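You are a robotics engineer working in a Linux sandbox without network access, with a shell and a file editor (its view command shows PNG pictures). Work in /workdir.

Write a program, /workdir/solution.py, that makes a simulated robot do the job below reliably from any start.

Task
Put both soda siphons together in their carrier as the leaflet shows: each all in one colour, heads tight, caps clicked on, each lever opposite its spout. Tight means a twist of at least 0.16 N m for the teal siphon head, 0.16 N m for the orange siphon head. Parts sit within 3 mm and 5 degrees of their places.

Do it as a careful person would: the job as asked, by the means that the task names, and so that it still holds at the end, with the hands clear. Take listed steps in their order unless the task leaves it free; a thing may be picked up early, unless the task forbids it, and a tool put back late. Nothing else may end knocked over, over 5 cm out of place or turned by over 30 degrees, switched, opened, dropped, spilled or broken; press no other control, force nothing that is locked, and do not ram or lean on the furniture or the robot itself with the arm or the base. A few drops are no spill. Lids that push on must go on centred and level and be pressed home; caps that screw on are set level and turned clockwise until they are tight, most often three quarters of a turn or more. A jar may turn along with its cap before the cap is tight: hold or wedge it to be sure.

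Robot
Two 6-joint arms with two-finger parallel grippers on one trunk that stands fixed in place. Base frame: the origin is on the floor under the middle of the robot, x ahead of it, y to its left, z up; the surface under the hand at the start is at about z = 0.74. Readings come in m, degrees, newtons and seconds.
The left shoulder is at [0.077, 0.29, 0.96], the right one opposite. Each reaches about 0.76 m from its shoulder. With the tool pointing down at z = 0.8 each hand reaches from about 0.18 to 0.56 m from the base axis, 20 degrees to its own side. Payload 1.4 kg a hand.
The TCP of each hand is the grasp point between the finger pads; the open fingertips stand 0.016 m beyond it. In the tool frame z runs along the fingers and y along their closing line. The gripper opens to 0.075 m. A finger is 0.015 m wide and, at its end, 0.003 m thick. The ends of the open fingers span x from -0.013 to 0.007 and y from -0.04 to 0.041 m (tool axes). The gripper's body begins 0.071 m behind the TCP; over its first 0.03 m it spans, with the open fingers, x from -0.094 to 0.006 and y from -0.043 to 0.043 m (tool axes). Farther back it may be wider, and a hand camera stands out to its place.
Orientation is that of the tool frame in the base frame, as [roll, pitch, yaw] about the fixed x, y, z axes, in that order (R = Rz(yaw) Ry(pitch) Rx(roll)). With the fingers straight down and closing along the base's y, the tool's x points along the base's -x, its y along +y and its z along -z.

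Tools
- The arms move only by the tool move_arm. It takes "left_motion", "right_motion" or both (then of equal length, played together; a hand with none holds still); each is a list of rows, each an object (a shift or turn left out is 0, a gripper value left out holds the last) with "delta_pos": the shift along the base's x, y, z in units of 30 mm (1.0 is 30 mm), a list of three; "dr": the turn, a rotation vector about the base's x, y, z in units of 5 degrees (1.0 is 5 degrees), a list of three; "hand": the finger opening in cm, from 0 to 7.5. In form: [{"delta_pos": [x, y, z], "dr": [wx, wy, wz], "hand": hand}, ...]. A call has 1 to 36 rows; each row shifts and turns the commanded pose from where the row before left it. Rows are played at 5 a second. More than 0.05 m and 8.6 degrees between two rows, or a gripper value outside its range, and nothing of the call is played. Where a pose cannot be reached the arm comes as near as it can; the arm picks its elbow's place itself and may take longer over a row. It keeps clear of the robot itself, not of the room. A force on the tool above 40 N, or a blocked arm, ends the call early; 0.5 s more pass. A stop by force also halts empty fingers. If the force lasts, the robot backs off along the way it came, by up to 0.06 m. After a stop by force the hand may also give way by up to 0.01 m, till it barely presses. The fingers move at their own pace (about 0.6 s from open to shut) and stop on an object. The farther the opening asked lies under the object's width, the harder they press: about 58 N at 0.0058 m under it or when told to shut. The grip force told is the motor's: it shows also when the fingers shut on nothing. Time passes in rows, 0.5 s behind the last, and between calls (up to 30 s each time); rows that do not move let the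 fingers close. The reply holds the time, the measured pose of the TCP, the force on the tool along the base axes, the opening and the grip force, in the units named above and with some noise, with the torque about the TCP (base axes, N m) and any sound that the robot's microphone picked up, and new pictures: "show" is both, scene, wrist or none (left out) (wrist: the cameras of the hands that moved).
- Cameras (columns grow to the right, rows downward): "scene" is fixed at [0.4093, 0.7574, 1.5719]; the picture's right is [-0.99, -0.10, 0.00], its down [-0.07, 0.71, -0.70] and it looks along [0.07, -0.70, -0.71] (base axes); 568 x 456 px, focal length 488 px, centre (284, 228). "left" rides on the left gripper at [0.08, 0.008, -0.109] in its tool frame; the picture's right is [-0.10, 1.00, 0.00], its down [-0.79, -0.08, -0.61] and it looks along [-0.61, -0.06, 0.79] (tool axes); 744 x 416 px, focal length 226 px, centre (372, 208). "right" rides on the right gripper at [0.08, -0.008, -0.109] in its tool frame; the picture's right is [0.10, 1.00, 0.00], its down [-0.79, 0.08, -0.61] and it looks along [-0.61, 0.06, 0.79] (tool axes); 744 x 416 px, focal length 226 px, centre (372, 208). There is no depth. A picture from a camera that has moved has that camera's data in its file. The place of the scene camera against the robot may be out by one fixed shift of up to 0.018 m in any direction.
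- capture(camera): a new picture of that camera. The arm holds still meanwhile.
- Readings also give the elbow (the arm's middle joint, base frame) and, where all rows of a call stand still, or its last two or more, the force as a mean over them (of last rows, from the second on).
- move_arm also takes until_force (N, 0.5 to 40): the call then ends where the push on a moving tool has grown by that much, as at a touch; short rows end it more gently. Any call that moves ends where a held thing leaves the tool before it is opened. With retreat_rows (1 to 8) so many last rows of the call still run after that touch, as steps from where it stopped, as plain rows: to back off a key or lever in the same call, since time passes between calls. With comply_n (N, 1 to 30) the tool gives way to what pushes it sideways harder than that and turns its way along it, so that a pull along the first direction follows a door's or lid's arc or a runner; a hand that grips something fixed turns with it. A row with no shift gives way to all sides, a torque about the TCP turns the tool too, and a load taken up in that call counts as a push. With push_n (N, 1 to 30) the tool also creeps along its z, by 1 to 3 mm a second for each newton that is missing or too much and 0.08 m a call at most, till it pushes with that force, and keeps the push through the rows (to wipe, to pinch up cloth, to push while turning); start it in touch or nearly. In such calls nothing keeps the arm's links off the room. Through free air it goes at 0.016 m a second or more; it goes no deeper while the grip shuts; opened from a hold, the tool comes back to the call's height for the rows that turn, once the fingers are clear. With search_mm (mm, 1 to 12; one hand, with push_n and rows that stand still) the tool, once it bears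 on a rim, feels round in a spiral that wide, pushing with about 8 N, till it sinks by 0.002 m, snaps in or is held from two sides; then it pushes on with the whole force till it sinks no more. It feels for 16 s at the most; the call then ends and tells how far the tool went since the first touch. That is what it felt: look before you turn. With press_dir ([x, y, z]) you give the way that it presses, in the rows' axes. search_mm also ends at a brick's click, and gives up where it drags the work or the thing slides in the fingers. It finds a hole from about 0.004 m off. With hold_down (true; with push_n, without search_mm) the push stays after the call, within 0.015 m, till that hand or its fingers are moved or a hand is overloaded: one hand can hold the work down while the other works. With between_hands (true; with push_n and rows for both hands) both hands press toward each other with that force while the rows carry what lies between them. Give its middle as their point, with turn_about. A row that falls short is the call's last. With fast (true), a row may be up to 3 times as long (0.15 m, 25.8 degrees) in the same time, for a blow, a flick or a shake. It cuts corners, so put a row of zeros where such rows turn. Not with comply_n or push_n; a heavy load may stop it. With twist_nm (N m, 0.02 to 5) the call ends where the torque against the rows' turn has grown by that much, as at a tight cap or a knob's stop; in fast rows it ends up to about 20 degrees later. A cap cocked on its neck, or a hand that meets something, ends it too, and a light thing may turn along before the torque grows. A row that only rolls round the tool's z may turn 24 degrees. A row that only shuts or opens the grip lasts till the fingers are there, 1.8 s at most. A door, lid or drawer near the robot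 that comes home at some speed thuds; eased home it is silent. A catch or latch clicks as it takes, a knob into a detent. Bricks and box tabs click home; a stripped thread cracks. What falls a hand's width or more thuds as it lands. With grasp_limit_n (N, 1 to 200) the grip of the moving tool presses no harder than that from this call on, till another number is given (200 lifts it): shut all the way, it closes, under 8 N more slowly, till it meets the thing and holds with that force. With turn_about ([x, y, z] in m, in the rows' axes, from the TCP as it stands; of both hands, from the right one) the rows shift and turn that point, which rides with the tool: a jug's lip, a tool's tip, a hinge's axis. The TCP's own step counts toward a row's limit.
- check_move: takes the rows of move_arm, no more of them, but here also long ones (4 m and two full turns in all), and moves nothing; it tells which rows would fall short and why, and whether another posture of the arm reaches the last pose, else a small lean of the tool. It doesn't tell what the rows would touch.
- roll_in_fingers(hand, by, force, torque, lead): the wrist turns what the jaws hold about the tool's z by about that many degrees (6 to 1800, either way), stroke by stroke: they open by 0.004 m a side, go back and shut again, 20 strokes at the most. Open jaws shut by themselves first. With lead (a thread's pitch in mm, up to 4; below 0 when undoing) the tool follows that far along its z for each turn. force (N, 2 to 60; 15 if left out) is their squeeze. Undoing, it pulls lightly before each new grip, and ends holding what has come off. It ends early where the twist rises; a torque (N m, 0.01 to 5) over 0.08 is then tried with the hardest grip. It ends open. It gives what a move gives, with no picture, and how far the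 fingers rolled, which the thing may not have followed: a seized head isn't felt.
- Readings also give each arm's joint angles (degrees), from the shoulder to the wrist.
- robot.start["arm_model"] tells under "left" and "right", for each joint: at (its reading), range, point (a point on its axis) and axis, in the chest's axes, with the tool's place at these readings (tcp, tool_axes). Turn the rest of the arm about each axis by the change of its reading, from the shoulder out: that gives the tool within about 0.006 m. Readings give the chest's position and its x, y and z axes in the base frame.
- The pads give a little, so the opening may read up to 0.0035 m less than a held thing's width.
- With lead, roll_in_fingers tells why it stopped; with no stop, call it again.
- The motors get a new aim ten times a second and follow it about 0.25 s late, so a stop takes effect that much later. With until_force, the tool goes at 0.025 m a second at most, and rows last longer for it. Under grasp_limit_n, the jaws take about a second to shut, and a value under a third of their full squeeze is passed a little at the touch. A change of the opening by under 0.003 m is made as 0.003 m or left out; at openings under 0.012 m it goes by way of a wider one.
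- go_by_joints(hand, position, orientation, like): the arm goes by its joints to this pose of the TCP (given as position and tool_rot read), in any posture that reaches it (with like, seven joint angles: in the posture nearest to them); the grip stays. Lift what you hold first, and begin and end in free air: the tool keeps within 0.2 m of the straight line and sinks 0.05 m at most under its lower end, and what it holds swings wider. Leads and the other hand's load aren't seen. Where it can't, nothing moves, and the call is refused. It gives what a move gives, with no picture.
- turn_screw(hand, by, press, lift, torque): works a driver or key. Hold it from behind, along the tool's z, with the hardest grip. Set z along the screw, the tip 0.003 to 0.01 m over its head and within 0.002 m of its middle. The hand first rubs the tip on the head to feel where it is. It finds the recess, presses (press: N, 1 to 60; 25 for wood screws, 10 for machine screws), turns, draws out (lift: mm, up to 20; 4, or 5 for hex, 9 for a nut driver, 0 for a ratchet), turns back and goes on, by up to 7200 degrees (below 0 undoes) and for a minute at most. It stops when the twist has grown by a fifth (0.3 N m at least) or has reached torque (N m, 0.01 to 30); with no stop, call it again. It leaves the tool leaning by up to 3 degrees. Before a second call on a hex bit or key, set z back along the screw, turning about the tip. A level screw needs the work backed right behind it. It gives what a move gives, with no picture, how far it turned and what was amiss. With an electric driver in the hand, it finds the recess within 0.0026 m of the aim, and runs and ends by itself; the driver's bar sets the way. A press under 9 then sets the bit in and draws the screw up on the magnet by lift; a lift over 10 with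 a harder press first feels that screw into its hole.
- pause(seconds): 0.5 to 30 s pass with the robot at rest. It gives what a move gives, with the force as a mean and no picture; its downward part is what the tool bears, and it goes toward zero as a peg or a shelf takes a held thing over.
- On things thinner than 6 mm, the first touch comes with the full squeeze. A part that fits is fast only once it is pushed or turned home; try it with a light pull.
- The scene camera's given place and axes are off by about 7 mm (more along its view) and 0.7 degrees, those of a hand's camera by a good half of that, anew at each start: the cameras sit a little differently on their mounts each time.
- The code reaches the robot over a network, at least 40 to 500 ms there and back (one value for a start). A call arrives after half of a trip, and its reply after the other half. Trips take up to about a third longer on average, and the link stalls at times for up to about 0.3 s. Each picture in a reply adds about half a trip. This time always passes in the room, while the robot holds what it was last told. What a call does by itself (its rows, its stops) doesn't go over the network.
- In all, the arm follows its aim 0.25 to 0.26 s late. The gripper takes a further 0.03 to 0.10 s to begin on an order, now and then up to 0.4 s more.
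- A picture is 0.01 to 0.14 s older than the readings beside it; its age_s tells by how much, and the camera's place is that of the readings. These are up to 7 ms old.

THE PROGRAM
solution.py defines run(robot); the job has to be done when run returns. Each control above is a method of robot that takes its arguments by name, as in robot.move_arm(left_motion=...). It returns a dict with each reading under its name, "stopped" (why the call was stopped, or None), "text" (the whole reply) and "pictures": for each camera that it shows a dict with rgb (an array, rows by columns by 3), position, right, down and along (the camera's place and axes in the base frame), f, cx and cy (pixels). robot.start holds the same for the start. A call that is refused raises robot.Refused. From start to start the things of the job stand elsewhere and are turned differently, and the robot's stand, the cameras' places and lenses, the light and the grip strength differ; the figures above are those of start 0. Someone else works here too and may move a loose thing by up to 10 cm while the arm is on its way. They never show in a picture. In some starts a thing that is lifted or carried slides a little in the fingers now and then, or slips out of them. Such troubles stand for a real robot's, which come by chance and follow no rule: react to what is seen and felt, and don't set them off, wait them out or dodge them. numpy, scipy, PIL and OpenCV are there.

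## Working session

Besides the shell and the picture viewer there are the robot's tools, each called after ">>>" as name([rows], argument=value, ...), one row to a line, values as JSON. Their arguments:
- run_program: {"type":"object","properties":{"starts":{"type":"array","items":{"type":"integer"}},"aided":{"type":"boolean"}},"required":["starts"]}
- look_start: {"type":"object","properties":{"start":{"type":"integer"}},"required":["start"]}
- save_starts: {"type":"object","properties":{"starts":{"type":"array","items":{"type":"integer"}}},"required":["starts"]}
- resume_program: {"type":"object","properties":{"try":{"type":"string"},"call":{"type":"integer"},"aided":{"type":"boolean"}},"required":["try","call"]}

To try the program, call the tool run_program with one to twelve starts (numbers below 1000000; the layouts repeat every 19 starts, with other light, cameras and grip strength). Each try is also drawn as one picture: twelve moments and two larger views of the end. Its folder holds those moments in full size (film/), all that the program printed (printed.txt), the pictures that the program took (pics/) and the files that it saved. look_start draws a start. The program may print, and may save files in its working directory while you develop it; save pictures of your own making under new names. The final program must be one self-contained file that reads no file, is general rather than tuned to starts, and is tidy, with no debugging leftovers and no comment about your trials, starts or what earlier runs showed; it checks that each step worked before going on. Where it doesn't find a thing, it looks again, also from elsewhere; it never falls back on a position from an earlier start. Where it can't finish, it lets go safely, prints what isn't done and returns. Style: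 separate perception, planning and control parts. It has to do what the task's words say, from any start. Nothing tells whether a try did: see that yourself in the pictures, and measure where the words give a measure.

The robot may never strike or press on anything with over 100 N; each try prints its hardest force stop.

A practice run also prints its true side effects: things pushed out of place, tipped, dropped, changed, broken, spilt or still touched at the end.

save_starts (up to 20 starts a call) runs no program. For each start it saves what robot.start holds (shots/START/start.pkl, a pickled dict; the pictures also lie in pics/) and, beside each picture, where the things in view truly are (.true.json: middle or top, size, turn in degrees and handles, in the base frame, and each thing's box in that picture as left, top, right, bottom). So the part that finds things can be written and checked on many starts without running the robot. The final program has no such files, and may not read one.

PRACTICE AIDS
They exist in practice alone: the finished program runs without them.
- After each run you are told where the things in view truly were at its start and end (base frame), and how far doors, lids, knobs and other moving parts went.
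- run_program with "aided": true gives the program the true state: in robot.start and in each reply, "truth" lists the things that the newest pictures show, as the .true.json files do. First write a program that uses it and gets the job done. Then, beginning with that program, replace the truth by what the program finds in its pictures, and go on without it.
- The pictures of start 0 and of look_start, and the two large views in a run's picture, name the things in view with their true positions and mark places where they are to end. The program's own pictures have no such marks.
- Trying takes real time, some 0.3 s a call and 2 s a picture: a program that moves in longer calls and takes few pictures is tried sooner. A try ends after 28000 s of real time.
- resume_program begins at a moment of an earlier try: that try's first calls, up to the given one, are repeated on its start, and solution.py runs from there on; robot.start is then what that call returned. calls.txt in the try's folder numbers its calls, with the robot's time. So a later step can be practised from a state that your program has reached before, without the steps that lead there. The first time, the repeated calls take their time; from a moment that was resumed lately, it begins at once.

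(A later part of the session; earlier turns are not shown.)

```bash
cd /workdir; cat src/world.py
```

```text
# ======================================================================================
# Perception: the joint estimate
# ======================================================================================

class Belief:
    """Small corrections x to all frames and to the arms' readings, with their joint covariance P."""

    def __init__(self):
        self.x, self.P = np.zeros(0), np.zeros((0, 0))

    def add(self, spreads, means=0.0):
        slot = slice(len(self.x), len(self.x) + len(spreads))
        self.x, self.P = np.append(self.x, np.zeros(len(spreads)) + means), np.pad(self.P, (0, len(spreads)))
        self.P[slot, slot] = np.diag(np.square(spreads))
        return slot

    def weigh(self, prior, J, info, pull):
        """One Gauss-Newton step from `prior` with evidence on J x. Returns the covariance that would follow."""
        PJ = self.P @ J.T
        gain = np.linalg.solve((np.eye(len(J)) + info @ J @ PJ).T, PJ.T).T
        self.x = prior + gain @ (pull + info @ J @ (self.x - prior))
        P = self.P - gain @ info @ PJ.T
        return (P + P.T) / 2

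    def observe(self, J, miss, spread):
        info = np.diag(1 / np.square(spread))
        self.P = self.weigh(self.x, J, info, info @ miss)

    def rewrite(self, slot, rows):
        """The corrections in a slot become the given mix of all the old ones."""
        self.P[slot] = rows @ self.P
        self.P[:, slot] = self.P @ rows.T


def six(shifts, turns):
    return np.r_[np.broadcast_to(shifts, 3), np.broadcast_to(turns, 3)]


class Frame:
    """A pose that is known only roughly, and rides on a parent frame or on the base."""

    def __init__(self, belief, local=np.eye(4), spread=np.zeros(6), parent=None):
        self.belief, self.local, self.parent = belief, local, parent
        self.slot = belief.add(spread)

    @property
    def T(self):
        own = self.local @ displacement(self.belief.x[self.slot])
        return own if self.parent is None else self.parent.T @ own

    def jacobian(self):
        """The frame's twist in the base frame for each unit of the belief's corrections."""
        J = np.zeros((6, len(self.belief.x))) if self.parent is None else self.parent.jacobian()
        J[:, self.slot] += adjoint(self.T)
        return J

    def against(self, other, point):
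        """The same for a point of this frame, less that of another frame."""
        return adjoint(pose(-point)) @ (self.jacobian() - (0 if other is None else other.jacobian()))

    def doubt(self, other, point):
        """The spread of the frame's pose against another frame, along the base's axes."""
        J = self.against(other, point)
        return np.sqrt(abs(((J @ self.belief.P) * J).sum(1)))

    def put(self, T, parent=None):
        """Gives the frame a new mean pose and parent; what is known of its error stays."""
        self.parent, self.local = parent, T if parent is None else inverse(parent.T) @ T
        self.belief.x[self.slot] = 0

    def take_over(self, frame, parent=None):
        """Takes a frame's present pose and error, and from now on rides on `parent`."""
        J = frame.against(parent, np.zeros(3))
        self.put(frame.T, parent)
        self.belief.rewrite(self.slot, adjoint(inverse(self.T)) @ J)

    def rides_on(self, other):
        return self.parent is not None and (self.parent is other or self.parent.rides_on(other))


class Thing(Frame):
    """A part or fixture. Its play is how it can shift and turn unseen: along the base's axes, or a holding tool's."""
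    SLIDES, LOOSE, SNUG = six((MM, MM, 0), (0, 0, 1.5 * DEG)), six(MM, 2 * DEG), six((0.2 * MM, 0.2 * MM, 0.05 * MM), 0.1 * DEG)
    IN_GRIP = six((MM, 0.15 * MM, MM), (0.5 * DEG, 2 * DEG, 0.5 * DEG))

    def __init__(self, belief, kind, colour):
        super().__init__(belief)
        self.kind, self.colour, self.shape = kind, colour, part_shape(kind, colour)
        self.name, self.play = f'{colour} {kind}', self.SLIDES
        self.found = False  # its pose is known
        self.missed = False  # the last good look didn't show it there
        self.upset = False  # it may rest in an unusual way
        self.berths = []  # the holes that it may have dropped into: each a thing, and a pose on that

    @property
    def middle(self):
        return carry(self.T, self.shape.middle)

    def attach(self, parent, play):
        """From now on the thing rides on another frame, or on the base."""
        self.take_over(self, parent)
        self.play = play

    def reset(self, T, spread, play, parent=None, camera=None):
        """Starts afresh with the thing at T. If a camera saw it there on the table, it shares that camera's error."""
        self.put(T, parent)
        J = np.zeros((6, len(self.belief.x)))
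        if camera is not None:
            ray, seen = T[:3, 3] - camera.T[:3, 3], camera.against(None, T[:3, 3])
            J[:3], J[5] = seen[:3] - np.outer(ray / min(ray[2], -0.3 * norm(ray)), seen[2]), seen[5]
            J[2] = 0
        self.belief.rewrite(self.slot, adjoint(pose(R=T[:3, :3].T)) @ J)
        self.loosen(spread)
        self.found, self.missed, self.play = True, False, play

    def loosen(self, spread, pivot=None):
        """Adds to the error, along the axes of the pose `pivot` and about its origin. Spin is tracked only on the table."""
        A = adjoint(inverse(self.T) @ (pose(self.middle) if pivot is None else pivot))
        A[5] *= self.kind not in ROUND and self.parent is None
        self.belief.P[self.slot, self.slot] += (A * np.square(spread)) @ A.T

    def shake(self, amount=1.0):
        """Allows for so much of its play."""
        self.loosen(amount * self.play, self.parent.T if isinstance(self.parent, Hand) else None)

    def lose(self):
        self.attach(None, self.SLIDES)
        self.found, self.upset = False, True

    def supports(self):
        """The things under this one, from the top down."""
        return [self.parent, *self.parent.supports()] if isinstance(self.parent, Thing) else []

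    def expect(self, T, spread, frame=None):
        """Takes as evidence that the thing lies at T, a pose that rides on `frame`."""
        self.belief.observe(self.against(frame, T[:3, 3]), mismatch(self.T, T), spread)


class Hand(Frame):
    """Where a tool truly is: the readings, with offsets, give and backlash in the joints, and some wobble."""
    WOBBLE, BACKLASH = six(0.5 * MM, 0.1 * DEG), 0.15 * DEG
    # For each joint: a fixed offset, give under the arm's weight, slack taken up by weight, and by the last move.
    TYPICAL = np.array([[0, 0, 0, 0, 0, 0], [0, .05, .1, .2, .3, 0], [0, 0, 0, 0, .08, .16], [-.14, -.06, -.02, -.02, -.06, -.06]]) * DEG
    SPREADS = np.array([[1, 1, 1.5, 2.5, 2.5, 2.5], [0, .03, .08, .2, .3, 0], [0, 0, 0, .1, .05, .05], [.05] * 6]) * DEG
    JOINT_SIGNS = {'left': (-1, 1, 1, 1, 1, 1), 'right': (1, 1, 1, 1, -1, -1)}

    def __init__(self, belief, side, reply):
        self.side, self.name = side, f'{side} hand'
        self.foot = Frame(belief, pose(FEET[side]), six(8 * MM, DEG))
        self.errors = belief.add(self.SPREADS.ravel(), self.TYPICAL.ravel())
        self.belief, self.parent, self.slot = belief, self.foot, belief.add(self.WOBBLE)
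        self.gap, self.last_way = reply[f'{side}_finger_gap'], np.zeros(6)
        self.take(self.joints_in(reply))
        read = pose(FEET[side]) @ forward(self.reading)
        self.camera = Frame(belief, inverse(read) @ camera_pose(reply['pictures'][side]), six((3 * MM, 3 * MM, 5 * MM), 0.4 * DEG), self)
        self.fingers = [Finger(self, sign) for sign in FINGERS]
        belief.observe(self.against(None, read[:3, 3])[:3], np.zeros(3), np.full(3, 8 * MM))

    def joints_in(self, reply):
        """The joint readings, refined by the reading of the tool's pose."""
        q = (np.delete(reply[f'{self.side}_joint angles'], 2) - (0, 0, 0, 0, 90, 0)) * self.JOINT_SIGNS[self.side] * DEG
        R = Rotation.from_euler('xyz', reply[f'{self.side}_tool_rot'], degrees=True).as_matrix()
        T, frames = pose(np.subtract(reply[f'{self.side}_position'], FEET[self.side]), R), joint_frames(q)
        weights = six(DEG / MM, 1)
        J = joint_twists(frames, T[:3, 3]) * weights[:, None]
        return q + np.linalg.solve(J.T @ J + np.eye(6), J.T @ (weights * mismatch(frames[6], T)))

    def causes_at(self, q):
        torques = weight_torques(q)
        return np.array([np.ones(6), torques, np.tanh(torques / 0.05), self.last_way])

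    def take(self, reading):
        self.reading, self.causes = reading, self.causes_at(reading)

    def offsets(self, causes):
        return (causes * self.belief.x[self.errors].reshape(4, 6)).sum(0)

    def follow(self, reply, path=None):
        """Takes in new readings, after a move along `path` or after holding still."""
        self.gap, reading = reply[f'{self.side}_finger_gap'], self.joints_in(reply)
        travel = abs(reading - self.reading).max()
        if path is None and travel < 0.15 * DEG:
            return
        q = self.reading
        for later in [] if path is None else path:
            later = np.where(abs(later - reading) > DEG, later, q)
            self.last_way, q = np.clip(self.last_way + (later - q) / self.BACKLASH, -1, 1), later
        self.last_way = np.clip(self.last_way + (reading - q) / self.BACKLASH, -1, 1)
        self.take(reading)
        self.forget_wobble(0.96 * math.exp(-travel / (8 * DEG)))

    def forget_wobble(self, kept, size=1.0):
        self.belief.x[self.slot] *= kept
        self.belief.rewrite(self.slot, kept * np.eye(len(self.belief.x))[self.slot])
        self.belief.P[self.slot, self.slot] += (1 - kept ** 2) * np.diag((size * self.WOBBLE) ** 2)

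    @property
    def joints(self):
        return self.reading + self.offsets(self.causes)

    @property
    def local(self):
        return forward(self.joints)

    def frames(self, readings):
        """The true frames of the joints and the tool at other readings."""
        return self.foot.T @ joint_frames(readings + self.offsets(self.causes))

    def readings_for(self, tools):
        """The readings at which the tool truly is at these poses, or NaN."""
        return joints_for(inverse(self.foot.T) @ tools @ displacement(-self.belief.x[self.slot])) - self.offsets(self.causes)

    def jacobian(self):
        J = super().jacobian()
        J[:, self.errors] += np.tile(joint_twists(self.frames(self.reading), np.zeros(3)), 4) * self.causes.ravel()
        return J

    def bodies(self, reading=None):
        """The arm's own (shape, pose, margin), as it may hide things or be in the way."""
        frames = self.frames(self.reading if reading is None else reading)
        T = frames[6] @ displacement(self.belief.x[self.slot])
        return ([(shape, T @ shift(y=sign * self.gap / 2), 1.5 * MM) for sign, shape in FINGERS.items()]
                + [(PALM, T, 3 * MM), (CAMERA_BODY, T, 3 * MM)] + [(shape, frames[joint], 8 * MM) for joint, shape in LINKS])


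class Finger:
    """An empty finger, whose outline tells how the camera sits on the hand."""

    def __init__(self, hand, sign):
        self.hand, self.sign, self.shape, self.jacobian = hand, sign, FINGERS[sign], hand.jacobian

    @property
    def T(self):
        return self.hand.T @ shift(y=self.sign * self.hand.gap / 2)


class Sighting:
    """What one view tells of one thing."""
    POINT_NOISE, EDGE_BIAS, SHAPE_ERROR = 0.3, 0.2, six(0.12 * MM, 0.15 * DEG)

    def __init__(self, view, thing):
        self.view, self.thing = view, thing
        self.outline = outline = Outline(view, thing.shape, thing.T)
        if isinstance(thing, Thing) and thing.parent is not None:
            outline.keep(outline.colours != 'steel')
        if isinstance(thing, Finger) and len(outline):
            backdrop = sample(view.light, outline.across(np.array([10.0])))[:, 0]
            outline.keep(outline.rim & (outline.local[:, 2] > -0.044) & (backdrop > 110))

    def seek(self, P, narrowing):
        """Looks for the outline as far off as it may be. Returns the widest reach, in pixels."""
        outline, T = self.outline, self.thing.T
        outline.pixels = self.view.project(carry(T, outline.local))[0]
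        self.J = self.thing.jacobian() - self.view.camera.jacobian()
        slopes = outline.slopes(self.view, T)[1]
        spreads = np.sqrt(abs(((slopes @ (self.J @ P @ self.J.T)) * slopes).sum(1)))
        self.reach = np.clip(np.minimum(3 * spreads + 1, 18) * narrowing, 1.8, None)
        self.offsets, self.clear = outline.seek_edge(self.view, self.reach)
        wide = (self.reach > 5) & ~np.isin(outline.colours, GREYS)
        if wide.any():
            offsets, clear = outline.seek_colour(self.view, self.reach)
            self.offsets[wide], self.clear[wide] = offsets[wide], clear[wide]
        return self.reach.max()

    def evidence(self, sharpness):
        """Information on the thing's twist against the camera, and the pull on it, less what may be bias."""
        T = self.thing.T
        moved, slopes = self.outline.slopes(self.view, T)
        self.misses = self.offsets - moved
        weights = self.clear / (1 + (self.misses * sharpness / self.reach) ** 2) ** 2
        weights *= min(1, self.outline.spacing / 4) / (self.POINT_NOISE * np.maximum(1, self.reach / 3)) ** 2
        A = np.column_stack([slopes, self.outline.rim])
        bias = np.diag([0] * 6 + [self.EDGE_BIAS])
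        bias[:6, :6] = adjoint(pose(carry(T, self.outline.local.mean(0)))) * self.SHAPE_ERROR
        info, pull = A.T @ (A * weights[:, None]), A.T @ (weights * self.misses)
        lessen = np.linalg.inv(np.eye(7) + info @ bias @ bias.T)
        return (lessen @ info)[:6, :6], (lessen @ pull)[:6]

    def judge(self):
        """How long the visible rim is, and how much of it has the right colour inside and an edge on it."""
        outline = self.outline
        main = outline.rim & (outline.colours != 'steel')
        self.length = main.sum() * outline.spacing
        inside = outline.within(self.view, np.array([-3.5, -1.5, 0.5])).max(1) > 0.4
        self.coloured = inside[main].mean() if main.any() else 0
        depths = self.view.project(carry(self.thing.T, outline.local))[1]
        self.edged = ((self.clear > 0.1) & (abs(self.misses) < 0.6 + 0.3 * MM * self.view.f / depths))[main].mean() if main.any() else 0
        self.telling = self.length > 45
        self.agrees = self.coloured > 0.55 and self.edged > 0.3
        self.proves = self.agrees and self.length > 20 and (self.edged > 0.5 or outline.colours[0] not in GREYS)


class World:
    """All that is believed about the things and the hands, and the latest views of them."""
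    MEMORY = 14

    def __init__(self, reply):
        self.belief = belief = Belief()
        self.hands = {side: Hand(belief, side, reply) for side in FEET}
        self.cameras = {side: hand.camera for side, hand in self.hands.items()}
        self.cameras['scene'] = Frame(belief, camera_pose(reply['pictures']['scene']), six(14 * MM, 0.6 * DEG))
        self.balances = {name: grey_balance(reply['pictures'][name]) for name in self.cameras}
        self.table_edge = -0.47  # the y of the table's right edge, behind which stands a wall; near till it is seen
        self.views, self.spare_frames = [], [Frame(belief) for _ in range(self.MEMORY)]
        self.leaflet, self.carrier, self.stand = (Thing(belief, *pair) for pair in
                                                  (('leaflet', 'paper'), ('carrier', 'wood'), ('stand', 'brown')))
        self.bottles, self.heads, self.caps = ([Thing(belief, kind, colour) for colour in ('teal', 'orange')]
                                               for kind in ('bottle', 'head', 'cap'))
        self.seals, self.pins, self.tubes = ([Thing(belief, *pair) for _ in range(2)] for pair in
                                             (('seal', 'red'), ('pin', 'brass'), ('tube', 'white')))
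        self.things = [self.leaflet, self.carrier, *self.bottles, self.stand, *self.tubes, *self.heads, *self.caps,
                       *self.seals, *self.pins]
        for tube, sign in zip(self.tubes, (1, -1)):
            tube.berths.append((self.stand, shift(sign * STAND_HOLE, 0, STAND_FLOOR)))

    def known(self):
        return [thing for thing in self.things if thing.found and all(support.found for support in thing.supports())]

    def other(self, hand):
        return next(other for other in self.hands.values() if other is not hand)

    def load_of(self, hand):
        return next((thing for thing in self.known() if thing.parent is hand), None)

    def loads(self):
        return [thing for thing in self.known() if isinstance(thing.parent, Hand)]

    def view_of(self, name, picture):
        return View(name, picture, self.cameras[name], self.balances[name])

    def robot_bodies(self, view):
        if view.robot_cover is not None:
            return view.robot_bodies
        return [body for side, hand in self.hands.items() for body in hand.bodies()
                if side != view.name or body[0] in (PALM, *FINGERS.values())]

    def remember(self, view):
        """Notes with a view where the camera and the robot were, so that it can be searched later."""
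        frame = self.spare_frames.pop() if self.spare_frames else self.views.pop(0).camera
        frame.take_over(view.camera)
        view.camera, view.T, view.robot_bodies = frame, frame.T, self.robot_bodies(view)
        view.robot_cover = np.zeros(view.size[::-1], np.uint8)
        for shape, T, _ in view.robot_bodies:
            view.paint(view.robot_cover, shape.solids, T)
        self.views.append(view)

    def sightings(self, view, things):
        sightings = [Sighting(view, thing) for thing in things]
        bodies = [(thing.shape, thing.T, MM) for thing in self.known()] + self.robot_bodies(view)
        if any(isinstance(thing, Finger) for thing in things):
            bodies = [(shape, T, 0) for shape, T, _ in bodies]
        drop_hidden(view, [sighting.outline for sighting in sightings], bodies)
        return [sighting for sighting in sightings if len(sighting.outline) > 5]

    def fit(self, view, things, prior=None):
        """Moves the belief till the outlines of the things lie on the picture's edges."""
        belief = self.belief
        prior = belief.x.copy() if prior is None else prior
        narrowing, reach, sightings = 1.0, math.inf, []
        while reach > 1.8:
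            view.T = view.camera.T
            if reach > 4:
                sightings = self.sightings(view, things)
            if not sightings:
                return {}
            reach = max(sighting.seek(belief.P, narrowing) for sighting in sightings)
            narrowing *= 0.55
            J = np.vstack([sighting.J for sighting in sightings])
            for sharpness in (1.5, 2.5, 3):
                infos, pulls = zip(*(sighting.evidence(sharpness) for sighting in sightings))
                P = belief.weigh(prior, J, block_diag(*infos), np.concatenate(pulls))
                view.T = view.camera.T
        belief.P = P
        for sighting in sightings:
            sighting.judge()
        return {sighting.thing: sighting for sighting in sightings}

    def aim(self, view, things):
        """Fits a camera whose direction is still rough: first tries turns of it for the best overlap of colours."""
        prior = self.belief.x.copy()
        steps = np.arange(-10, 10.1, 1.25) * DEG
        turns = np.array(list(itertools.product(steps, steps, steps[::4] * 0.8)))
        scores = np.zeros(len(turns))
        view.T = view.camera.T
        for thing in things:
            points = carry(thing.T, thing.shape.skin[::len(thing.shape.skin) // 60])
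            seen = carry(pose(R=Rotation.from_rotvec(-turns).as_matrix()) @ inverse(view.T), points)
            pixels = view.centre + view.f * seen[..., :2] / np.maximum(seen[..., 2:], 1e-3)
            blurred = cv2.GaussianBlur(view.masks[thing.colour], (0, 0), 2)
            scores += (sample(blurred, pixels) / 255 * view.shows(pixels, seen[..., 2])).sum(1) * (thing.colour not in GREYS)
        best = turns[np.argmax(scores - 0.03 * (norm(turns, axis=1) / DEG) ** 2)]
        info = np.eye(3) / (0.3 * DEG) ** 2
        self.belief.weigh(prior, view.camera.jacobian()[3:], info, info @ view.T[:3, :3] @ best)
        return self.fit(view, things, prior)

    def track(self, view):
        """Fits a view. A thing that fits badly may have shifted; one that isn't there is left out and marked as missed."""
        belief = self.belief
        things = [thing for thing in self.known() if thing is not self.leaflet]
        fit = self.aim if view.camera.doubt(self.cameras['scene'], view.T[:3, 3])[3:].max() > DEG else self.fit
        x, P = belief.x.copy(), belief.P.copy()

        def attempt(shifted, absent):
            belief.x, belief.P = x.copy(), P.copy()
            for thing in shifted:
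                thing.shake(5)
            return fit(view, [thing for thing in things if thing not in absent])

        first = attempt([], [])
        doubtful = [thing for thing, sighting in first.items() if sighting.telling and sighting.edged < 0.65]
        second = attempt(doubtful, []) if doubtful else {}
        shifted = [thing for thing in doubtful if thing in second and second[thing].edged > max(first[thing].edged + 0.2, 0.55)]
        best = {thing: second[thing] if thing in shifted else first[thing] for thing in first}
        absent = [thing for thing, sighting in best.items() if not sighting.agrees]
        for thing, sighting in best.items():
            if sighting.telling:
                by_edges = thing.parent is None or thing.colour in GREYS and not thing.supports()
                thing.missed = not sighting.agrees if by_edges else sighting.coloured < 0.45
        return attempt(shifted, absent) if doubtful or absent else first
```

```bash
cd /workdir; cat src/find.py src/parts.py src/debug.py
```

```text
# ======================================================================================
# Perception: finding things
# ======================================================================================

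TABLE_X, TABLE_WIDTH = (0.17, 0.95), 1.33
HIGHLIGHT = cv2.getStructuringElement(cv2.MORPH_ELLIPSE, (27, 27))  # gaps in a glossy thing's colour, at the scale of matching


class Finder:
    """Looks for things on the table in some views, wherever nothing else is known to be."""
    CLEAR_SPIN = 25

    def __init__(self, world, views):
        self.world, self.views = world, views
        for view in views:
            view.T = view.camera.T

    def uncovered(self, view, thing):
        """255 where the picture shows neither the robot nor another known thing."""
        cover = view.robot_cover.copy()
        for other in self.world.things:
            if other.rides_on(thing) and other.colour not in GREYS:
                cover[view.masks[other.colour] > 127] = 255
            elif other in self.world.known() and other not in (thing, self.world.leaflet):
                view.paint(cover, other.shape.solids, other.T)
        return 255 - cv2.dilate(cover, np.ones((3, 3), np.uint8))

    @staticmethod
    def match(view, free, thing, T, slack):
        """Slides the silhouette up to `slack` pixels over its colour: the best score, the share in view, the slide."""
        pixels, depths = view.project(carry(T, thing.shape.skin[::7]))
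        if not view.shows(pixels, depths).any() or depths.min() < 0.03:
            return 0.0, 0.0, np.zeros(2)
        extent = np.ptp(pixels, axis=0)
        scale = min(3.0, 44 / extent.max())
        corner, size = pixels.min(0) - 6 / scale, (extent * scale).astype(int) + 13
        inside = np.zeros(size[::-1], np.uint8)
        view.paint(inside, [s for s in thing.shape.solids if s.colour == thing.colour], T, corner, scale, 1)
        ring = cv2.dilate(inside, np.ones((7, 7), np.uint8)) - inside
        pad = int(slack * scale) + 1
        warp = np.column_stack([np.eye(2) * scale, (0.5 - corner) * scale - 0.5 + pad])
        mask, free = (cv2.warpAffine(image, warp, tuple(size + 2 * pad)) / np.float32(255) for image in (view.patches(thing.colour), free))
        if thing.colour not in GREYS:
            mask = (mask + cv2.morphologyEx(mask, cv2.MORPH_CLOSE, HIGHLIGHT) * 3) / 4
        seen = cv2.matchTemplate(free, inside.astype(np.float32), cv2.TM_CCORR)
        scores = cv2.matchTemplate(mask * free, (2.0 * inside - 0.8 * ring).astype(np.float32), cv2.TM_CCORR) - seen
        best, area = np.unravel_index(scores.argmax(), scores.shape), max(1, inside.sum())
        weight = min(1.0, math.sqrt(area) / scale / 20)
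        return weight * scores[best] / area, weight * seen[best] / area, (np.array(best[::-1]) - pad) / scale

    def possible(self, view, point):
        leaflet = self.world.leaflet
        back = inverse(leaflet.T)
        return (TABLE_X[0] < point[0] < TABLE_X[1] and -0.06 < point[1] - self.world.table_edge < TABLE_WIDTH
                and not (leaflet.found and leaflet.shape.hides(carry(back, [point]), carry(back, view.T[:3, 3]))[0]))

    def guesses(self, view, free, thing, near):
        """For each patch of the thing's colour and each way to rest, the poses that fit the patch best."""
        patches = cv2.morphologyEx((view.patches(thing.colour) & free > 127).astype(np.uint8), cv2.MORPH_CLOSE, np.ones((3, 3), np.uint8))
        _, _, stats, middles = cv2.connectedComponentsWithStats(patches)
        for (_, _, width, height, area), pixel in zip(stats[1:], middles[1:]):
            for lean, spins in RESTS[thing.kind][:None if thing.upset else 1]:
                rest = resting(thing.shape, lean, spins[0] if spins else 0)
                spot = view.at_height(pixel, carry(rest, thing.shape.middle)[2])
                span = np.ptp(thing.shape.solids[0].skin, axis=0).mean() * view.f / view.project(spot)[1]
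                if area < max(8, 0.1 * span ** 2) or not self.possible(view, spot) or near and norm(spot[:2] - near[0][:2]) > near[1]:
                    continue
                trials = []
                for yaw in range(0, 360, 4 if thing.kind == 'tube' else 15) if spins else range(0, 180, 6) if thing.kind in ('carrier', 'stand') else [0]:
                    T = shift(*spot[:2]) @ turn('z', yaw * DEG) @ rest
                    score, _, slide = self.match(view, free, thing, T, max(width, height, span) / 2)
                    trials.append((score, pose(view.at_height(pixel + slide, spot[2]) - spot) @ T))
                trials.sort(key=lambda trial: -trial[0])
                yield from (T for score, T in trials[:4] if score > 0.03)

    def agreement(self, frees, thing, T):
        """How well all the views bear out a pose, from -1 to 1."""
        results = [self.match(view, free, thing, T, 1.5 + 2 * MM * view.f / norm(T[:3, 3] - view.T[:3, 3]))
                   for view, free in zip(self.views, frees)]
        return sum(result[0] for result in results) / (0.3 + sum(result[1] for result in results))

    def best_pose(self, thing, near=None):
        """The best supported pose on the table, its agreement and the view that gave it; `near` is a point and a radius."""
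        frees = [self.uncovered(view, thing) for view in self.views]
        guesses = [(T, view) for view, free in zip(self.views, frees) for T in self.guesses(view, free, thing, near)]
        return max(((T, self.agreement(frees, thing, T), view) for T, view in guesses), key=lambda guess: guess[1], default=(None, -1, None))

    def spin_scores(self, thing, T, spins):
        """How well each of these turns about its own axis puts the spout or lever on edges in the pictures."""
        metal, body = Shape(thing.shape.solids[1:]), Shape(thing.shape.solids[:1])
        others = [(other.shape, other.T, 0) for other in self.world.known() if other is not thing]
        scores = np.zeros(len(spins))
        for view in self.views:
            outlines = [Outline(view, metal, T @ turn('z', spin), 50) for spin in spins]
            drop_hidden(view, outlines, [(body, T, 0), *others, *view.robot_bodies])
            for k, outline in enumerate(outlines):
                outline.keep(outline.rim)
                if len(outline):
                    sharp = outline.contrast(view, np.arange(-4, 4.1, 0.5))[:, 5:-5].max(1)
                    grey = outline.material(view, np.array([-2.0]))[:, 0]
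                    scores[k] += outline.spacing * (np.minimum(sharp / 12, 1) * (0.3 + 0.7 * grey) - 0.5).sum()
        return scores

    def spin_error(self, thing):
        """By how much a head or cap is turned about its own axis from where it is believed to be, and whether that shows clearly."""
        spins = np.arange(-180, 180, 6) * DEG
        rough = spins[np.argmax(self.spin_scores(thing, thing.T, spins) + self.CLEAR_SPIN * (abs(spins) < 7 * DEG) - abs(spins))]
        spins = rough + np.arange(-8, 9) * DEG
        scores = self.spin_scores(thing, thing.T, spins)
        return np.average(spins, weights=np.exp((scores - scores.max()) / 3)), scores.max() > self.CLEAR_SPIN

    def with_spin(self, thing, T):
        """Completes a pose that was found by colour alone; of two ways round, a fixture keeps the nearer."""
        if thing.kind in ('carrier', 'stand'):
            return T @ turn('z', math.pi * (T[:3, 0] @ thing.T[:3, 0] < 0))
        if thing.kind in ROUND:
            return T
        spins = np.arange(0, 360, 8) * DEG
        if abs(T[2, 2]) < 0.5:
            lean = angle_between(T[:3, 2], UP) / DEG
            spins = np.array(min(RESTS[thing.kind], key=lambda rest: abs(rest[0] - lean))[1]) * DEG
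            T = T @ turn('z', math.pi - heading(T[2, :2] * [1, -1]))
        return T @ turn('z', spins[self.spin_scores(thing, T, spins).argmax()])

    def leaflet_pose(self):
        """The pose at which the leaflet's rim has light paper inside and something darker outside."""
        width, height, lean = LEAFLET
        t = np.linspace(0.03, 0.97, 10)[:, None]
        corners = np.array([(0, -width / 2, 0), (0, -width / 2, height), (0, width / 2, height), (0, width / 2, 0)]) * MM
        sides = list(zip(corners, np.roll(corners, -1, 0)))
        rim = np.vstack([a + t * (b - a) for a, b in sides])
        outward = np.repeat([unit(np.cross(b - a, (-1, 0, 0))) for a, b in sides], len(t), 0)
        best, spans = np.array([0.75, 0, 0]), np.array([0.2, 0.5, 40 * DEG])
        for step in (0.02, 0.008, 0.003):
            trials = best + np.array(list(itertools.product(*(np.arange(-s, s + 1e-6, d) for s, d in zip(spans, np.array([1, 1, 4]) * step)))))
            poses = shift(trials[:, 0], trials[:, 1], TABLE) @ turn('z', trials[:, 2]) @ turn('y', lean * DEG)
            scores = np.zeros(len(trials))
            for view in self.views:
                light = cv2.GaussianBlur(view.light, (0, 0), 1.5)
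                (inner, depths), (outer, _) = (view.project(carry(poses, rim + sign * step * outward)) for sign in (-0.7, 0.7))
                clear = view.shows(inner, depths) & view.shows(outer, depths) & (sample(view.robot_cover, outer) == 0)
                inner, outer = sample(light, inner), sample(light, outer)
                scores += (clear * (inner > 110) * (np.clip((inner - outer) / 35, -1, 1) - 0.3)).sum(1) - 0.3 * (clear * (inner <= 110)).sum(1)
            best, spans = trials[scores.argmax()], np.array([2, 2, 8]) * step
        return shift(best[0], best[1], TABLE) @ turn('z', best[2])

    def table_edge(self):
        """The y at which the light table gives way to the dark wall, or None if that isn't in view."""
        ys, xs = np.arange(-0.95, -0.4, 0.004), np.arange(0.26, 0.85, 0.02)
        scores = np.zeros(len(ys))
        for view in self.views:
            strips = np.stack(np.broadcast_arrays(xs, np.append(ys + 0.015, ys - 0.015)[:, None], TABLE), -1)
            pixels, depths = view.project(strips)
            clear = np.logical_and(*np.split(view.shows(pixels, depths) & (sample(view.robot_cover, pixels) == 0), 2))
            inner, outer = np.split(sample(view.rgb, pixels).mean(-1), 2)
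            scores += (clear * np.clip((inner - outer) / (inner + 1), -0.4, 0.4)).sum(1) / (0.2 + abs(view.T[1, 3] + 0.6))
        return ys[scores.argmax()] if scores.max() > 3 else None
# ======================================================================================
# Models: the parts and the robot
# ======================================================================================

POCKET_Y, POCKET_FLOOR, STAND_HOLE, STAND_FLOOR = 0.062, 0.012, 0.032, 0.008
PROFILES = {
    'bottle': [(0, 0), (35.2, 0), (37.9, 3), (37.9, 78), (37, 87), (34, 95), (28.5, 102), (20.7, 108), (15.8, 114), (15.8, 138),
               (14.7, 139), (14.7, 153.6), (14, 155), (9.2, 155), (9.2, 10), (0, 10)],
    'seal': [(4.5, 0), (7.5, 0), (8.7, 2), (8.7, 7), (13.5, 7), (13.5, 15), (5.8, 15), (4.5, 13.5)],
    'tube': [(0, 0), (4, 0), (4, 130), (9, 130), (9, 142), (0, 142)],
    'head': [(15.4, 0), (20.6, 0), (20.6, 30.9), (17.7, 35.5), (16.6, 37.8), (16.6, 46.3), (12.6, 46.3), (12.6, 55.8), (6.5, 55.8),
             (6.5, 37), (15.4, 37)],
    'pin': [(0, 0), (5.2, 0), (5.8, 1.1), (5.8, 21.4), (7.8, 21.4), (7.8, 30.9), (7.4, 32), (0, 32)],
    'cap': [(13, 0), (16.8, 0), (16.8, 22.2), (11.9, 27.1), (0, 27.1), (0, 23), (13, 23)],
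}
SPOUT = [(17, 0, 32.8), (30.7, 0, 32.8), (44.5, 0, 25.6), (47.3, 0, 15.7)]
LEVER = [(-13, 20.1), (-30.7, 21.1), (-45.5, 12.5)]
LEAFLET = (420, 297, 27)
# How a part can rest on the table, the usual way first: its lean from upright, and the turns about its own axis that go with it.
RESTS = {'carrier': [(0, None)], 'stand': [(0, None)], 'bottle': [(0, None), (90, [0])], 'seal': [(0, None), (180, None), (90, [0])],
         'tube': [(87.8, [0])], 'head': [(90, [75, -75]), (107, [69, -69]), (0, None)], 'pin': [(0, None), (180, None), (85, [0])],
         'cap': [(0, None), (180, None), (90, [105, -105])]}
ROUND = ('bottle', 'seal', 'tube', 'pin')
WEIGHTS = {'bottle': 1.0, 'seal': 0, 'tube': 0, 'head': 0.4, 'pin': 0.2, 'cap': 0.1}


def part_shape(kind, colour):
    """A part stands on z = 0; a head's spout points along x, and a cap's lever the other way."""
    if kind == 'carrier':
        pockets = [Lathe(colour, [(0, 12), (39.4, 12), (39.4, 45), (0, 45)], shift(y=y)) for y in (POCKET_Y, -POCKET_Y)]
        return Shape([box(colour, (-55, 55), (-122, 122), (0, 45))], pockets)
    if kind == 'stand':
        return Shape([box(colour, (-55, 55), (-35, 35), (0, 8)), box(colour, (-55, 55), (-20, 20), (8, 58))])
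    if kind == 'leaflet':
        w, h, lean = LEAFLET
        return Shape([box(colour, (0, 4), (-w / 2, w / 2), (0, h), turn('y', lean * DEG))])
    solids = [Lathe(colour, PROFILES[kind])]
    if kind == 'head':
        solids += [rod('steel', a, b, 3.1) for a, b in zip(SPOUT, SPOUT[1:])]
    if kind == 'cap':
        solids += [Hull('steel', [(x, y, z + t) for x, z in ends for y in (-5, 5) for t in (0, 3)]) for ends in zip(LEVER, LEVER[1:])]
    return Shape(solids)


def resting(shape, lean, spin=0.0):
    """The pose of a shape that rests on the table, with the middle of its axis over the origin."""
    T = turn('y', lean * DEG) @ turn('z', spin * DEG) @ shift(z=-shape.middle[2])
    return shift(z=TABLE - carry(T, shape.solids[0].skin)[:, 2].min()) @ T


# Cuts through a finger: z, the far edge's x, and the thickness at the near and the far edge.
FINGER = [(16, -4.4, 2.2, 2.2), (12, -9.7, 3, 3), (-11, -27, 7.05, 4), (-27, -40, 13.7, 7), (-40, -57, 19, 12), (-51, -82, 23.5, 18)]
FINGER_NEAR = 6.2


def finger_shape(sign):
    cuts = [[(x, sign * y, z) for x, thick in ((FINGER_NEAR, near), (far_x, far)) for y in (0, thick)] for z, far_x, near, far in FINGER]
    return Shape([Hull('black', a + b) for a, b in zip(cuts, cuts[1:])] + [box('black', (-88, 6), (0, sign * 23.5), (-68, -51))])


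FINGERS = {sign: finger_shape(sign) for sign in (1, -1)}
PALM = Shape([box('black', (-94, 6), (-46, 46), (-101, -62)), rod('black', (-44, 0, -200), (-44, 0, -101), 32)])
CAMERA_BODY = Shape([box('black', (-12, 12), (-15, 15), (-31, 0), shift(0.08, 0, -0.109) @ turn('y', -37.7 * DEG)),
                     rod('black', (-20, 0, -135), (88, 0, -125), 9)])
WALL = Shape([box('paint', (-400, 1200), (-200, -20), (600, 1600))])
# The arm's links as rods: the joint that carries one, its ends and its radius.
RODS = [(1, (0, 0, 20), (0, 0, 300), 48), (2, (-25, 0, 58), (245, 0, 60), 40), (3, (0, 0, -100), (0, 0, 30), 40),
        (3, (0, 0, -74), (85, 0, -74), 34)]
LINKS = [(joint, Shape([rod('black', a, b, radius)])) for joint, a, b, radius in RODS]
# ---- development only
import pickle, time, traceback, sys, os, json
np.set_printoptions(precision=2, suppress=True, linewidth=200)
DEV = json.load(open('/workdir/dev.json'))
class Log:
    f = open('log.txt', 'w', buffering=1); data = open('log.pkl', 'wb'); calls = 0; clock = 0; depth = 0; worker = None; looks = 0
def note(*a): print(f'{Log.calls:4d} {Log.clock:6.1f} ' + '  ' * Log.depth + ' '.join(str(x) for x in a), file=Log.f)
def record(*a): pickle.dump((Log.calls, *a), Log.data); Log.data.flush()
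def mmdeg(v): return np.array2string(np.asarray(v) / six(MM, DEG), precision=1, floatmode='fixed')
def snapshot(k):
    w = k.world; frames = [w.cameras['scene'], *w.things, *w.hands.values()]
    return dict(x=w.belief.x.copy(), P=w.belief.P.copy(), balances=w.balances, edge=w.table_edge,
                things=[dict(local=t.local, parent=None if t.parent is None else frames.index(t.parent), found=t.found, missed=t.missed, upset=t.upset, play=t.play) for t in w.things],
                steps=[(st.tries, {n: v for n, v in st.action.args[0].__dict__.items() if not isinstance(v, (Thing, Joint))}, w.things.index(getattr(st.action.args[0], 'part', w.carrier))) for st in getattr(k, 'all_steps', [])],
                cams={n: c.local for n, c in w.cameras.items()},
                hands={s: dict(reading=h.reading, causes=h.causes, gap=h.gap, last_way=h.last_way) for s, h in w.hands.items()},
                arms={h.side: {n: np.copy(v) if isinstance(v, np.ndarray) else v for n, v in a.__dict__.items() if n not in ('robot', 'world', 'hand')} for h, a in k.arms.items()})
def restore(k, s):
    w = k.world; frames = [w.cameras['scene'], *w.things, *w.hands.values()]
    w.belief.x, w.belief.P, w.balances = s['x'].copy(), s['P'].copy(), s['balances']
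    w.table_edge = s.get('edge', -0.7)
    for t, d in zip(w.things, s['things']):
        t.__dict__.update(d); t.parent = None if d['parent'] is None else frames[d['parent']]
    for n, c in w.cameras.items(): c.local = s['cams'][n]
    for st, (tries, d, i) in zip(k.steps() if s.get('steps') else [], s.get('steps', [])):
        st.tries = tries; st.action.args[0].__dict__.update(d)
        if hasattr(st.action.args[0], 'part'): st.action.args[0].part = w.things[i]
    for n, h in w.hands.items():
        h.__dict__.update(s['hands'][n]); k.arms[h].__dict__.update({a: b for a, b in s['arms'][n].items() if a != 'burden' and not (a in ('leads', 'kicks') and abs(b).max() < 0.2)})
def records(run):
    f = open(f'/workdir/runs/{run}/log.pkl', 'rb')
    while True:
        try: yield pickle.load(f)
        except Exception: return
class Spy:
    def __init__(s, robot): s.robot, s.start, s.Refused, s.truth = robot, robot.start, robot.Refused, None
    def __getattr__(s, name):
        def call(**k):
            out = getattr(s.robot, name)(**k)
            Log.calls += 1; Log.clock = out.get('clock', Log.clock); s.truth = out.get('truth', s.truth)
            extra = [l for l in out['text'].split('\n') if l and not l.startswith(('left_', 'right_', 'chest', 'clock', 'left joints', 'right joints', 'stops so far'))]
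            extra = [l for l in extra if not l.startswith('truth')]
            if extra and name != 'capture': note('  TEXT', extra)
            record('call', name, k, {n: v for n, v in out.items() if n != 'pictures'})
            return out
        return call
def traced(cls, name, say=lambda *a, **k: '', after=None):
    f = getattr(cls, name)
    def g(*a, **k):
        s = say(*a, **k)
        if s is not None: note(name, s)
        Log.depth += s is not None
        try: r = f(*a, **k)
        except Setback as e:
            if not hasattr(e, 'told'): e.told = 1; note('SETBACK', e)
            raise
        finally: Log.depth -= s is not None
        if after: after(r, *a, **k)
        return r
    setattr(cls, name, g)
def legsay(k, part, leg): return f'{part.name} {leg.hand.side} lean {math.degrees(math.acos(-leg.grasp[2, 2])):.0f} at {leg.place[:3, 3]} q {np.round(leg.hand.readings_for(leg.tool) / DEG)}'
_view_of = World.view_of
def view_of(w, name, picture):
    v = _view_of(w, name, picture); v.picture = picture; return v
World.view_of = view_of
_track = World.track
def track(w, view):
    before = snapshot(Log.worker); c0 = view.camera.T; T0 = {t: inverse(c0) @ t.T for t in w.known()}
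    r = _track(w, view)
    record('look', view.name, before, w.belief.x.copy(), {**view.picture, 'rgb': cv2.imencode('.png', view.picture['rgb'])[1]})
    c1 = view.camera.T
    jump = lambda t: norm(carry(T0[t], t.shape.middle) - carry(inverse(c1), t.middle)) / MM
    note('look', view.name, 'cam', '%.1fmm %.2fdeg' % (norm(c1[:3, 3] - c0[:3, 3]) / MM, norm(rotation_vector(c1 @ inverse(c0))) / DEG),
         ' '.join(f'{t.colour[0]}{t.kind}:{s.length:.0f}/{10 * min(s.coloured, .94):.0f}{10 * min(s.edged, .94):.0f}' + (f'^{jump(t):.1f}' if jump(t) > 1 else '') for t, s in r.items() if s.length > 25),
         *[f'MISSED:{t.name}' for t in w.known() if t.missed])
    return r
World.track = track
_run, _pulse = Arm.run, Arm.pulse
def run_(a, path, *x, **k):
    q0 = a.hand.reading; leads = a.leads.copy(); _run(a, path, *x, **k)
    record('run', a.hand.side, q0, path, a.hand.reading, leads, a.burden[2])
    note('run', a.hand.side, len(path), 'rows miss', np.round((a.hand.reading - path[-1]) / DEG, 1), mmdeg(mismatch(forward(path[-1]), forward(a.hand.reading))))
def pulse_(a, turns):
    q0 = a.hand.reading; kicks = a.kicks.copy(); _pulse(a, turns)
    record('pulse', a.hand.side, q0, turns, a.hand.reading, kicks, a.leads.copy(), a.burden[2])
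    if DEV.get('pulses'): note('pulse', turns / DEG, '->', (a.hand.reading - q0) / DEG)
Arm.run, Arm.pulse = run_, pulse_
_trim = Arm.trim
def trim_(a, tool, tolerance, point=None, axes=np.eye(3), **k):
    n = Log.calls; held = np.zeros(3) if point is None else carry(inverse(a.hand.T), point)
    e = lambda: mmdeg(a.error(tool, carry(a.hand.T, held), tolerance, axes)[0] * tolerance)
    e0 = e(); r = _trim(a, tool, tolerance, point, axes, **k); note('trim', Log.calls - n, 'calls', e0, '->', e(), r); return r
Arm.trim = trim_
traced(Arm, 'fingers', lambda *a, **k: None, lambda r, a, *x, **k: note('fingers', x, f'{a.hand.gap / MM:.1f}'))
traced(Handler, 'take', legsay); traced(Handler, 'set_down', legsay); traced(Handler, 'recover'); traced(Handler, 'put_aside'); traced(Handler, 'fetch', lambda k, p: p.name); traced(Handler, 'drag', lambda k, p: p.name)
traced(Scout, 'shows_in', lambda k, p, s, *a: f'{p.name} in {s.name}', lambda r, *a: note('shows', r))
traced(Scout, 'search', lambda k, t: t.name); traced(Scout, 'park', lambda k, h: h.side); traced(Scout, 'survey', after=lambda r, k: compare(k))
traced(Scout, 'watch', lambda k, h, *a, **kw: h.side, lambda r, k, h, p, **kw: note('watching', r, 'from', (h.camera.T[:3, 3] - p.mean(0)) / MM))
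traced(Finder, 'best_pose', lambda *a: None, lambda r, f, t, *a: note('find', t.name, f'{r[1]:.2f}', None if r[0] is None else r[0][:3, 3]))
traced(Fitter, 'look_at_joint', lambda *a: None, lambda r, k, h, j, *a: note('OFFSET', mmdeg(j.offset()), '+-', mmdeg(j.part.doubt(j.base, j.part.T[:3, 3]))))
traced(Fitter, 'line_up', lambda k, h, j, *a: f'{h.side} q {np.round(h.reading / DEG)}')
traced(Fitter, 'enter', lambda *a: '', lambda r, k, h, j, *a: note('entered', mmdeg(j.offset())))
traced(Fitter, 'push_home', lambda *a: '', lambda r, k, h, j, *a: note('home', mmdeg(j.offset())))
traced(Fitter, 'confirm', lambda *a: '', lambda r, k, j, *a: note('confirmed', r, mmdeg(j.offset()), [(t['centre'], t['tilt'], t['yaw'], t['foot_top_z'][0]) for t in k.robot.truth or [] if t['name'].endswith(j.part.kind) and norm(np.array(t['centre'][:2]) - j.part.T[:2, 3]) < 0.045]))
traced(Assembler, 'stroke', lambda *a, **kw: None, lambda r, k, t, s, angle, push, **kw: note('STROKE', f'{angle / DEG:.0f} push {push} Mz {r:.2f} turned {t.turned / DEG:.0f} height {t.height() / MM:.1f} spin {heading(t.head.T[:2, 0]) / DEG:.0f}', yaws(k, t.head.colour)))
traced(Assembler, 'sweep_for', lambda *a: None, lambda s, *a: note('sweep', s.hand.side, s.first / DEG, s.last / DEG))
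_check_spin = Scout.check_spin
def check_spin(k, t, n):
    T = t.T; r = _check_spin(k, t, n); d = heading((inverse(T) @ t.T)[:2, 0]) / DEG
    note('RESPUN', t.name, round(d, 1), 'now', round((heading(t.T[:2, 0]) / DEG + 270) % 360 - 180, 1), r, yaws(k, t.colour))
    return r
Scout.check_spin = check_spin
def yaws(k, colour): return [(t['name'].split()[-1], t['yaw'], t['foot_top_z'][0]) for t in k.robot.truth or [] if t['name'] in (colour + ' siphon head', colour + ' siphon bottle')]
def compare(k): note('FOUND', f'edge {k.world.table_edge:.3f} vs {k.world.carrier.T[1, 3] - 0.64:.3f}', *[f'{t.colour[0]}{t.kind}' + (np.array2string(t.middle[:2], precision=3) if t.found else '??') for t in k.world.things])
_steps = Assembler.steps
def steps_(k):
    if not hasattr(k, 'all_steps'): k.all_steps = _steps(k)
    return k.all_steps
Assembler.steps = steps_
_attempt = Assembler.attempt
def attempt_(k, action, recovering):
    f = getattr(action, 'func', action); a = getattr(action, 'args', ()); what = a and (getattr(a[0], 'part', None) or a[0].head)
    name = f.__name__ + (' ' + what.name if what else '')
    if f.__name__ == 'g': name = 'survey'
    if name in ('survey', 'clear_the_way') and DEV.get('resume'): return True
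    record('step', name, snapshot(k)); note('STEP', name)
    if DEV.get('stop') and DEV['stop'].replace('_', ' ') in name: raise SystemExit
    def action(action=action):
        try: action()
        except ValueError: note('VALUEERROR', traceback.format_exc()); raise
    Log.depth = 1; r = _attempt(k, action, recovering); Log.depth = 0; Log.last = name
    Log.setbacks = getattr(Log, 'setbacks', 0) + (not r)
    if Log.setbacks >= int(DEV.get('setbacks', 99)): raise SystemExit
    return r
Assembler.attempt = attempt_
def layout(robot):
    mine = {t['name']: t['centre'] for t in robot.start.get('truth') or []}
    for k in range(19):
        for t in json.load(open(f'/workdir/shots/{k}/pics/000_scene.true.json'))['things']:
            if 'carrier' in t['name'] and t['name'] in mine and norm(np.subtract(t['centre'], mine[t['name']])) < 0.001: return k
_take = Handler.take
def take_(k, part, leg):
    _take(k, part, leg); key = f'{layout(k.robot)}:{part.kind}'
    if key in DEV.get('drop', '').split(',') and part.parent in k.arms and not hasattr(Log, 'dropped'):
        Log.dropped = True; arm, hand = k.arms[leg.hand], leg.hand; gap = arm.grip_gap; note('DROPPING', part.name)
        if part.kind == 'tube': arm.glide(shift(-0.02, 0.09 * np.sign(hand.T[1, 3] - k.world.carrier.T[1, 3])) @ hand.T)
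        arm.fingers(hand.gap + 0.01); arm.fingers(0, 20); arm.grip_gap = gap; arm.check_grip()
Handler.take = take_
_init = Scout.__init__
def init_(k, robot):
    Log.worker = k; _init(k, robot)
Scout.__init__ = init_
def resumed(robot):
    """The assembler as it was at that call of that run."""
    name, call = DEV['resume'].split(':'); call = int(call); start = snap = None
    for r in records(name):
        if r[1] == 'start': start = r[2]
        if r[0] <= call and r[1] in ('look', 'step', 'mark'): snap = r[3] if r[1] == 'look' else r[-1]; at = r[0]
    now, robot.start = robot.start, start; record('start', start)
    k = Assembler(robot); restore(k, snap); Log.calls, Log.clock = call, now['clock']; robot.truth = now.get('truth')
    note('RESUMED', name, call, 'snapshot of', at, [np.round((h.joints_in(now) - h.reading) / DEG, 1) for h in k.arms])
    return k
def mark(k, label=''): note('MARK', label); record('mark', label, snapshot(k))
def truth(k, *names):
    for t in k.robot.truth or []:
        if any(n in t['name'] for n in names): note('TRUTH', t['name'], t['centre'], 'yaw', t['yaw'], 'tilt', t['tilt'], t['foot_top_z'], {n: v for n, v in t.items() if n not in ('name', 'centre', 'yaw', 'tilt', 'foot_top_z', 'size')})
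_main = run
def run(robot):
    t0 = time.time(); robot = Spy(robot); note('BEGIN', time.strftime('%X'), os.getcwd(), 'layout', layout(robot))
    try:
        if DEV.get('resume'): k = resumed(robot)
        else: record('start', robot.start); k = None
        if DEV.get('script'): exec(open('/workdir/' + DEV['script']).read(), globals()); script(k or Assembler(robot))
        elif k: k.work()
        else: _main(robot)
    except SystemExit: pass
    except Exception:
        s = traceback.format_exc(); note(s); print(s[-200:])
    note('END', time.strftime('%X'))
    print(f'{getattr(Log, "last", 0)}: {Log.calls} calls, {Log.clock:.0f} s, real {time.time() - t0:.0f} s, cpu {time.process_time():.0f} s, {__import__("resource").getrusage(0).ru_maxrss // 1024} MB')
```

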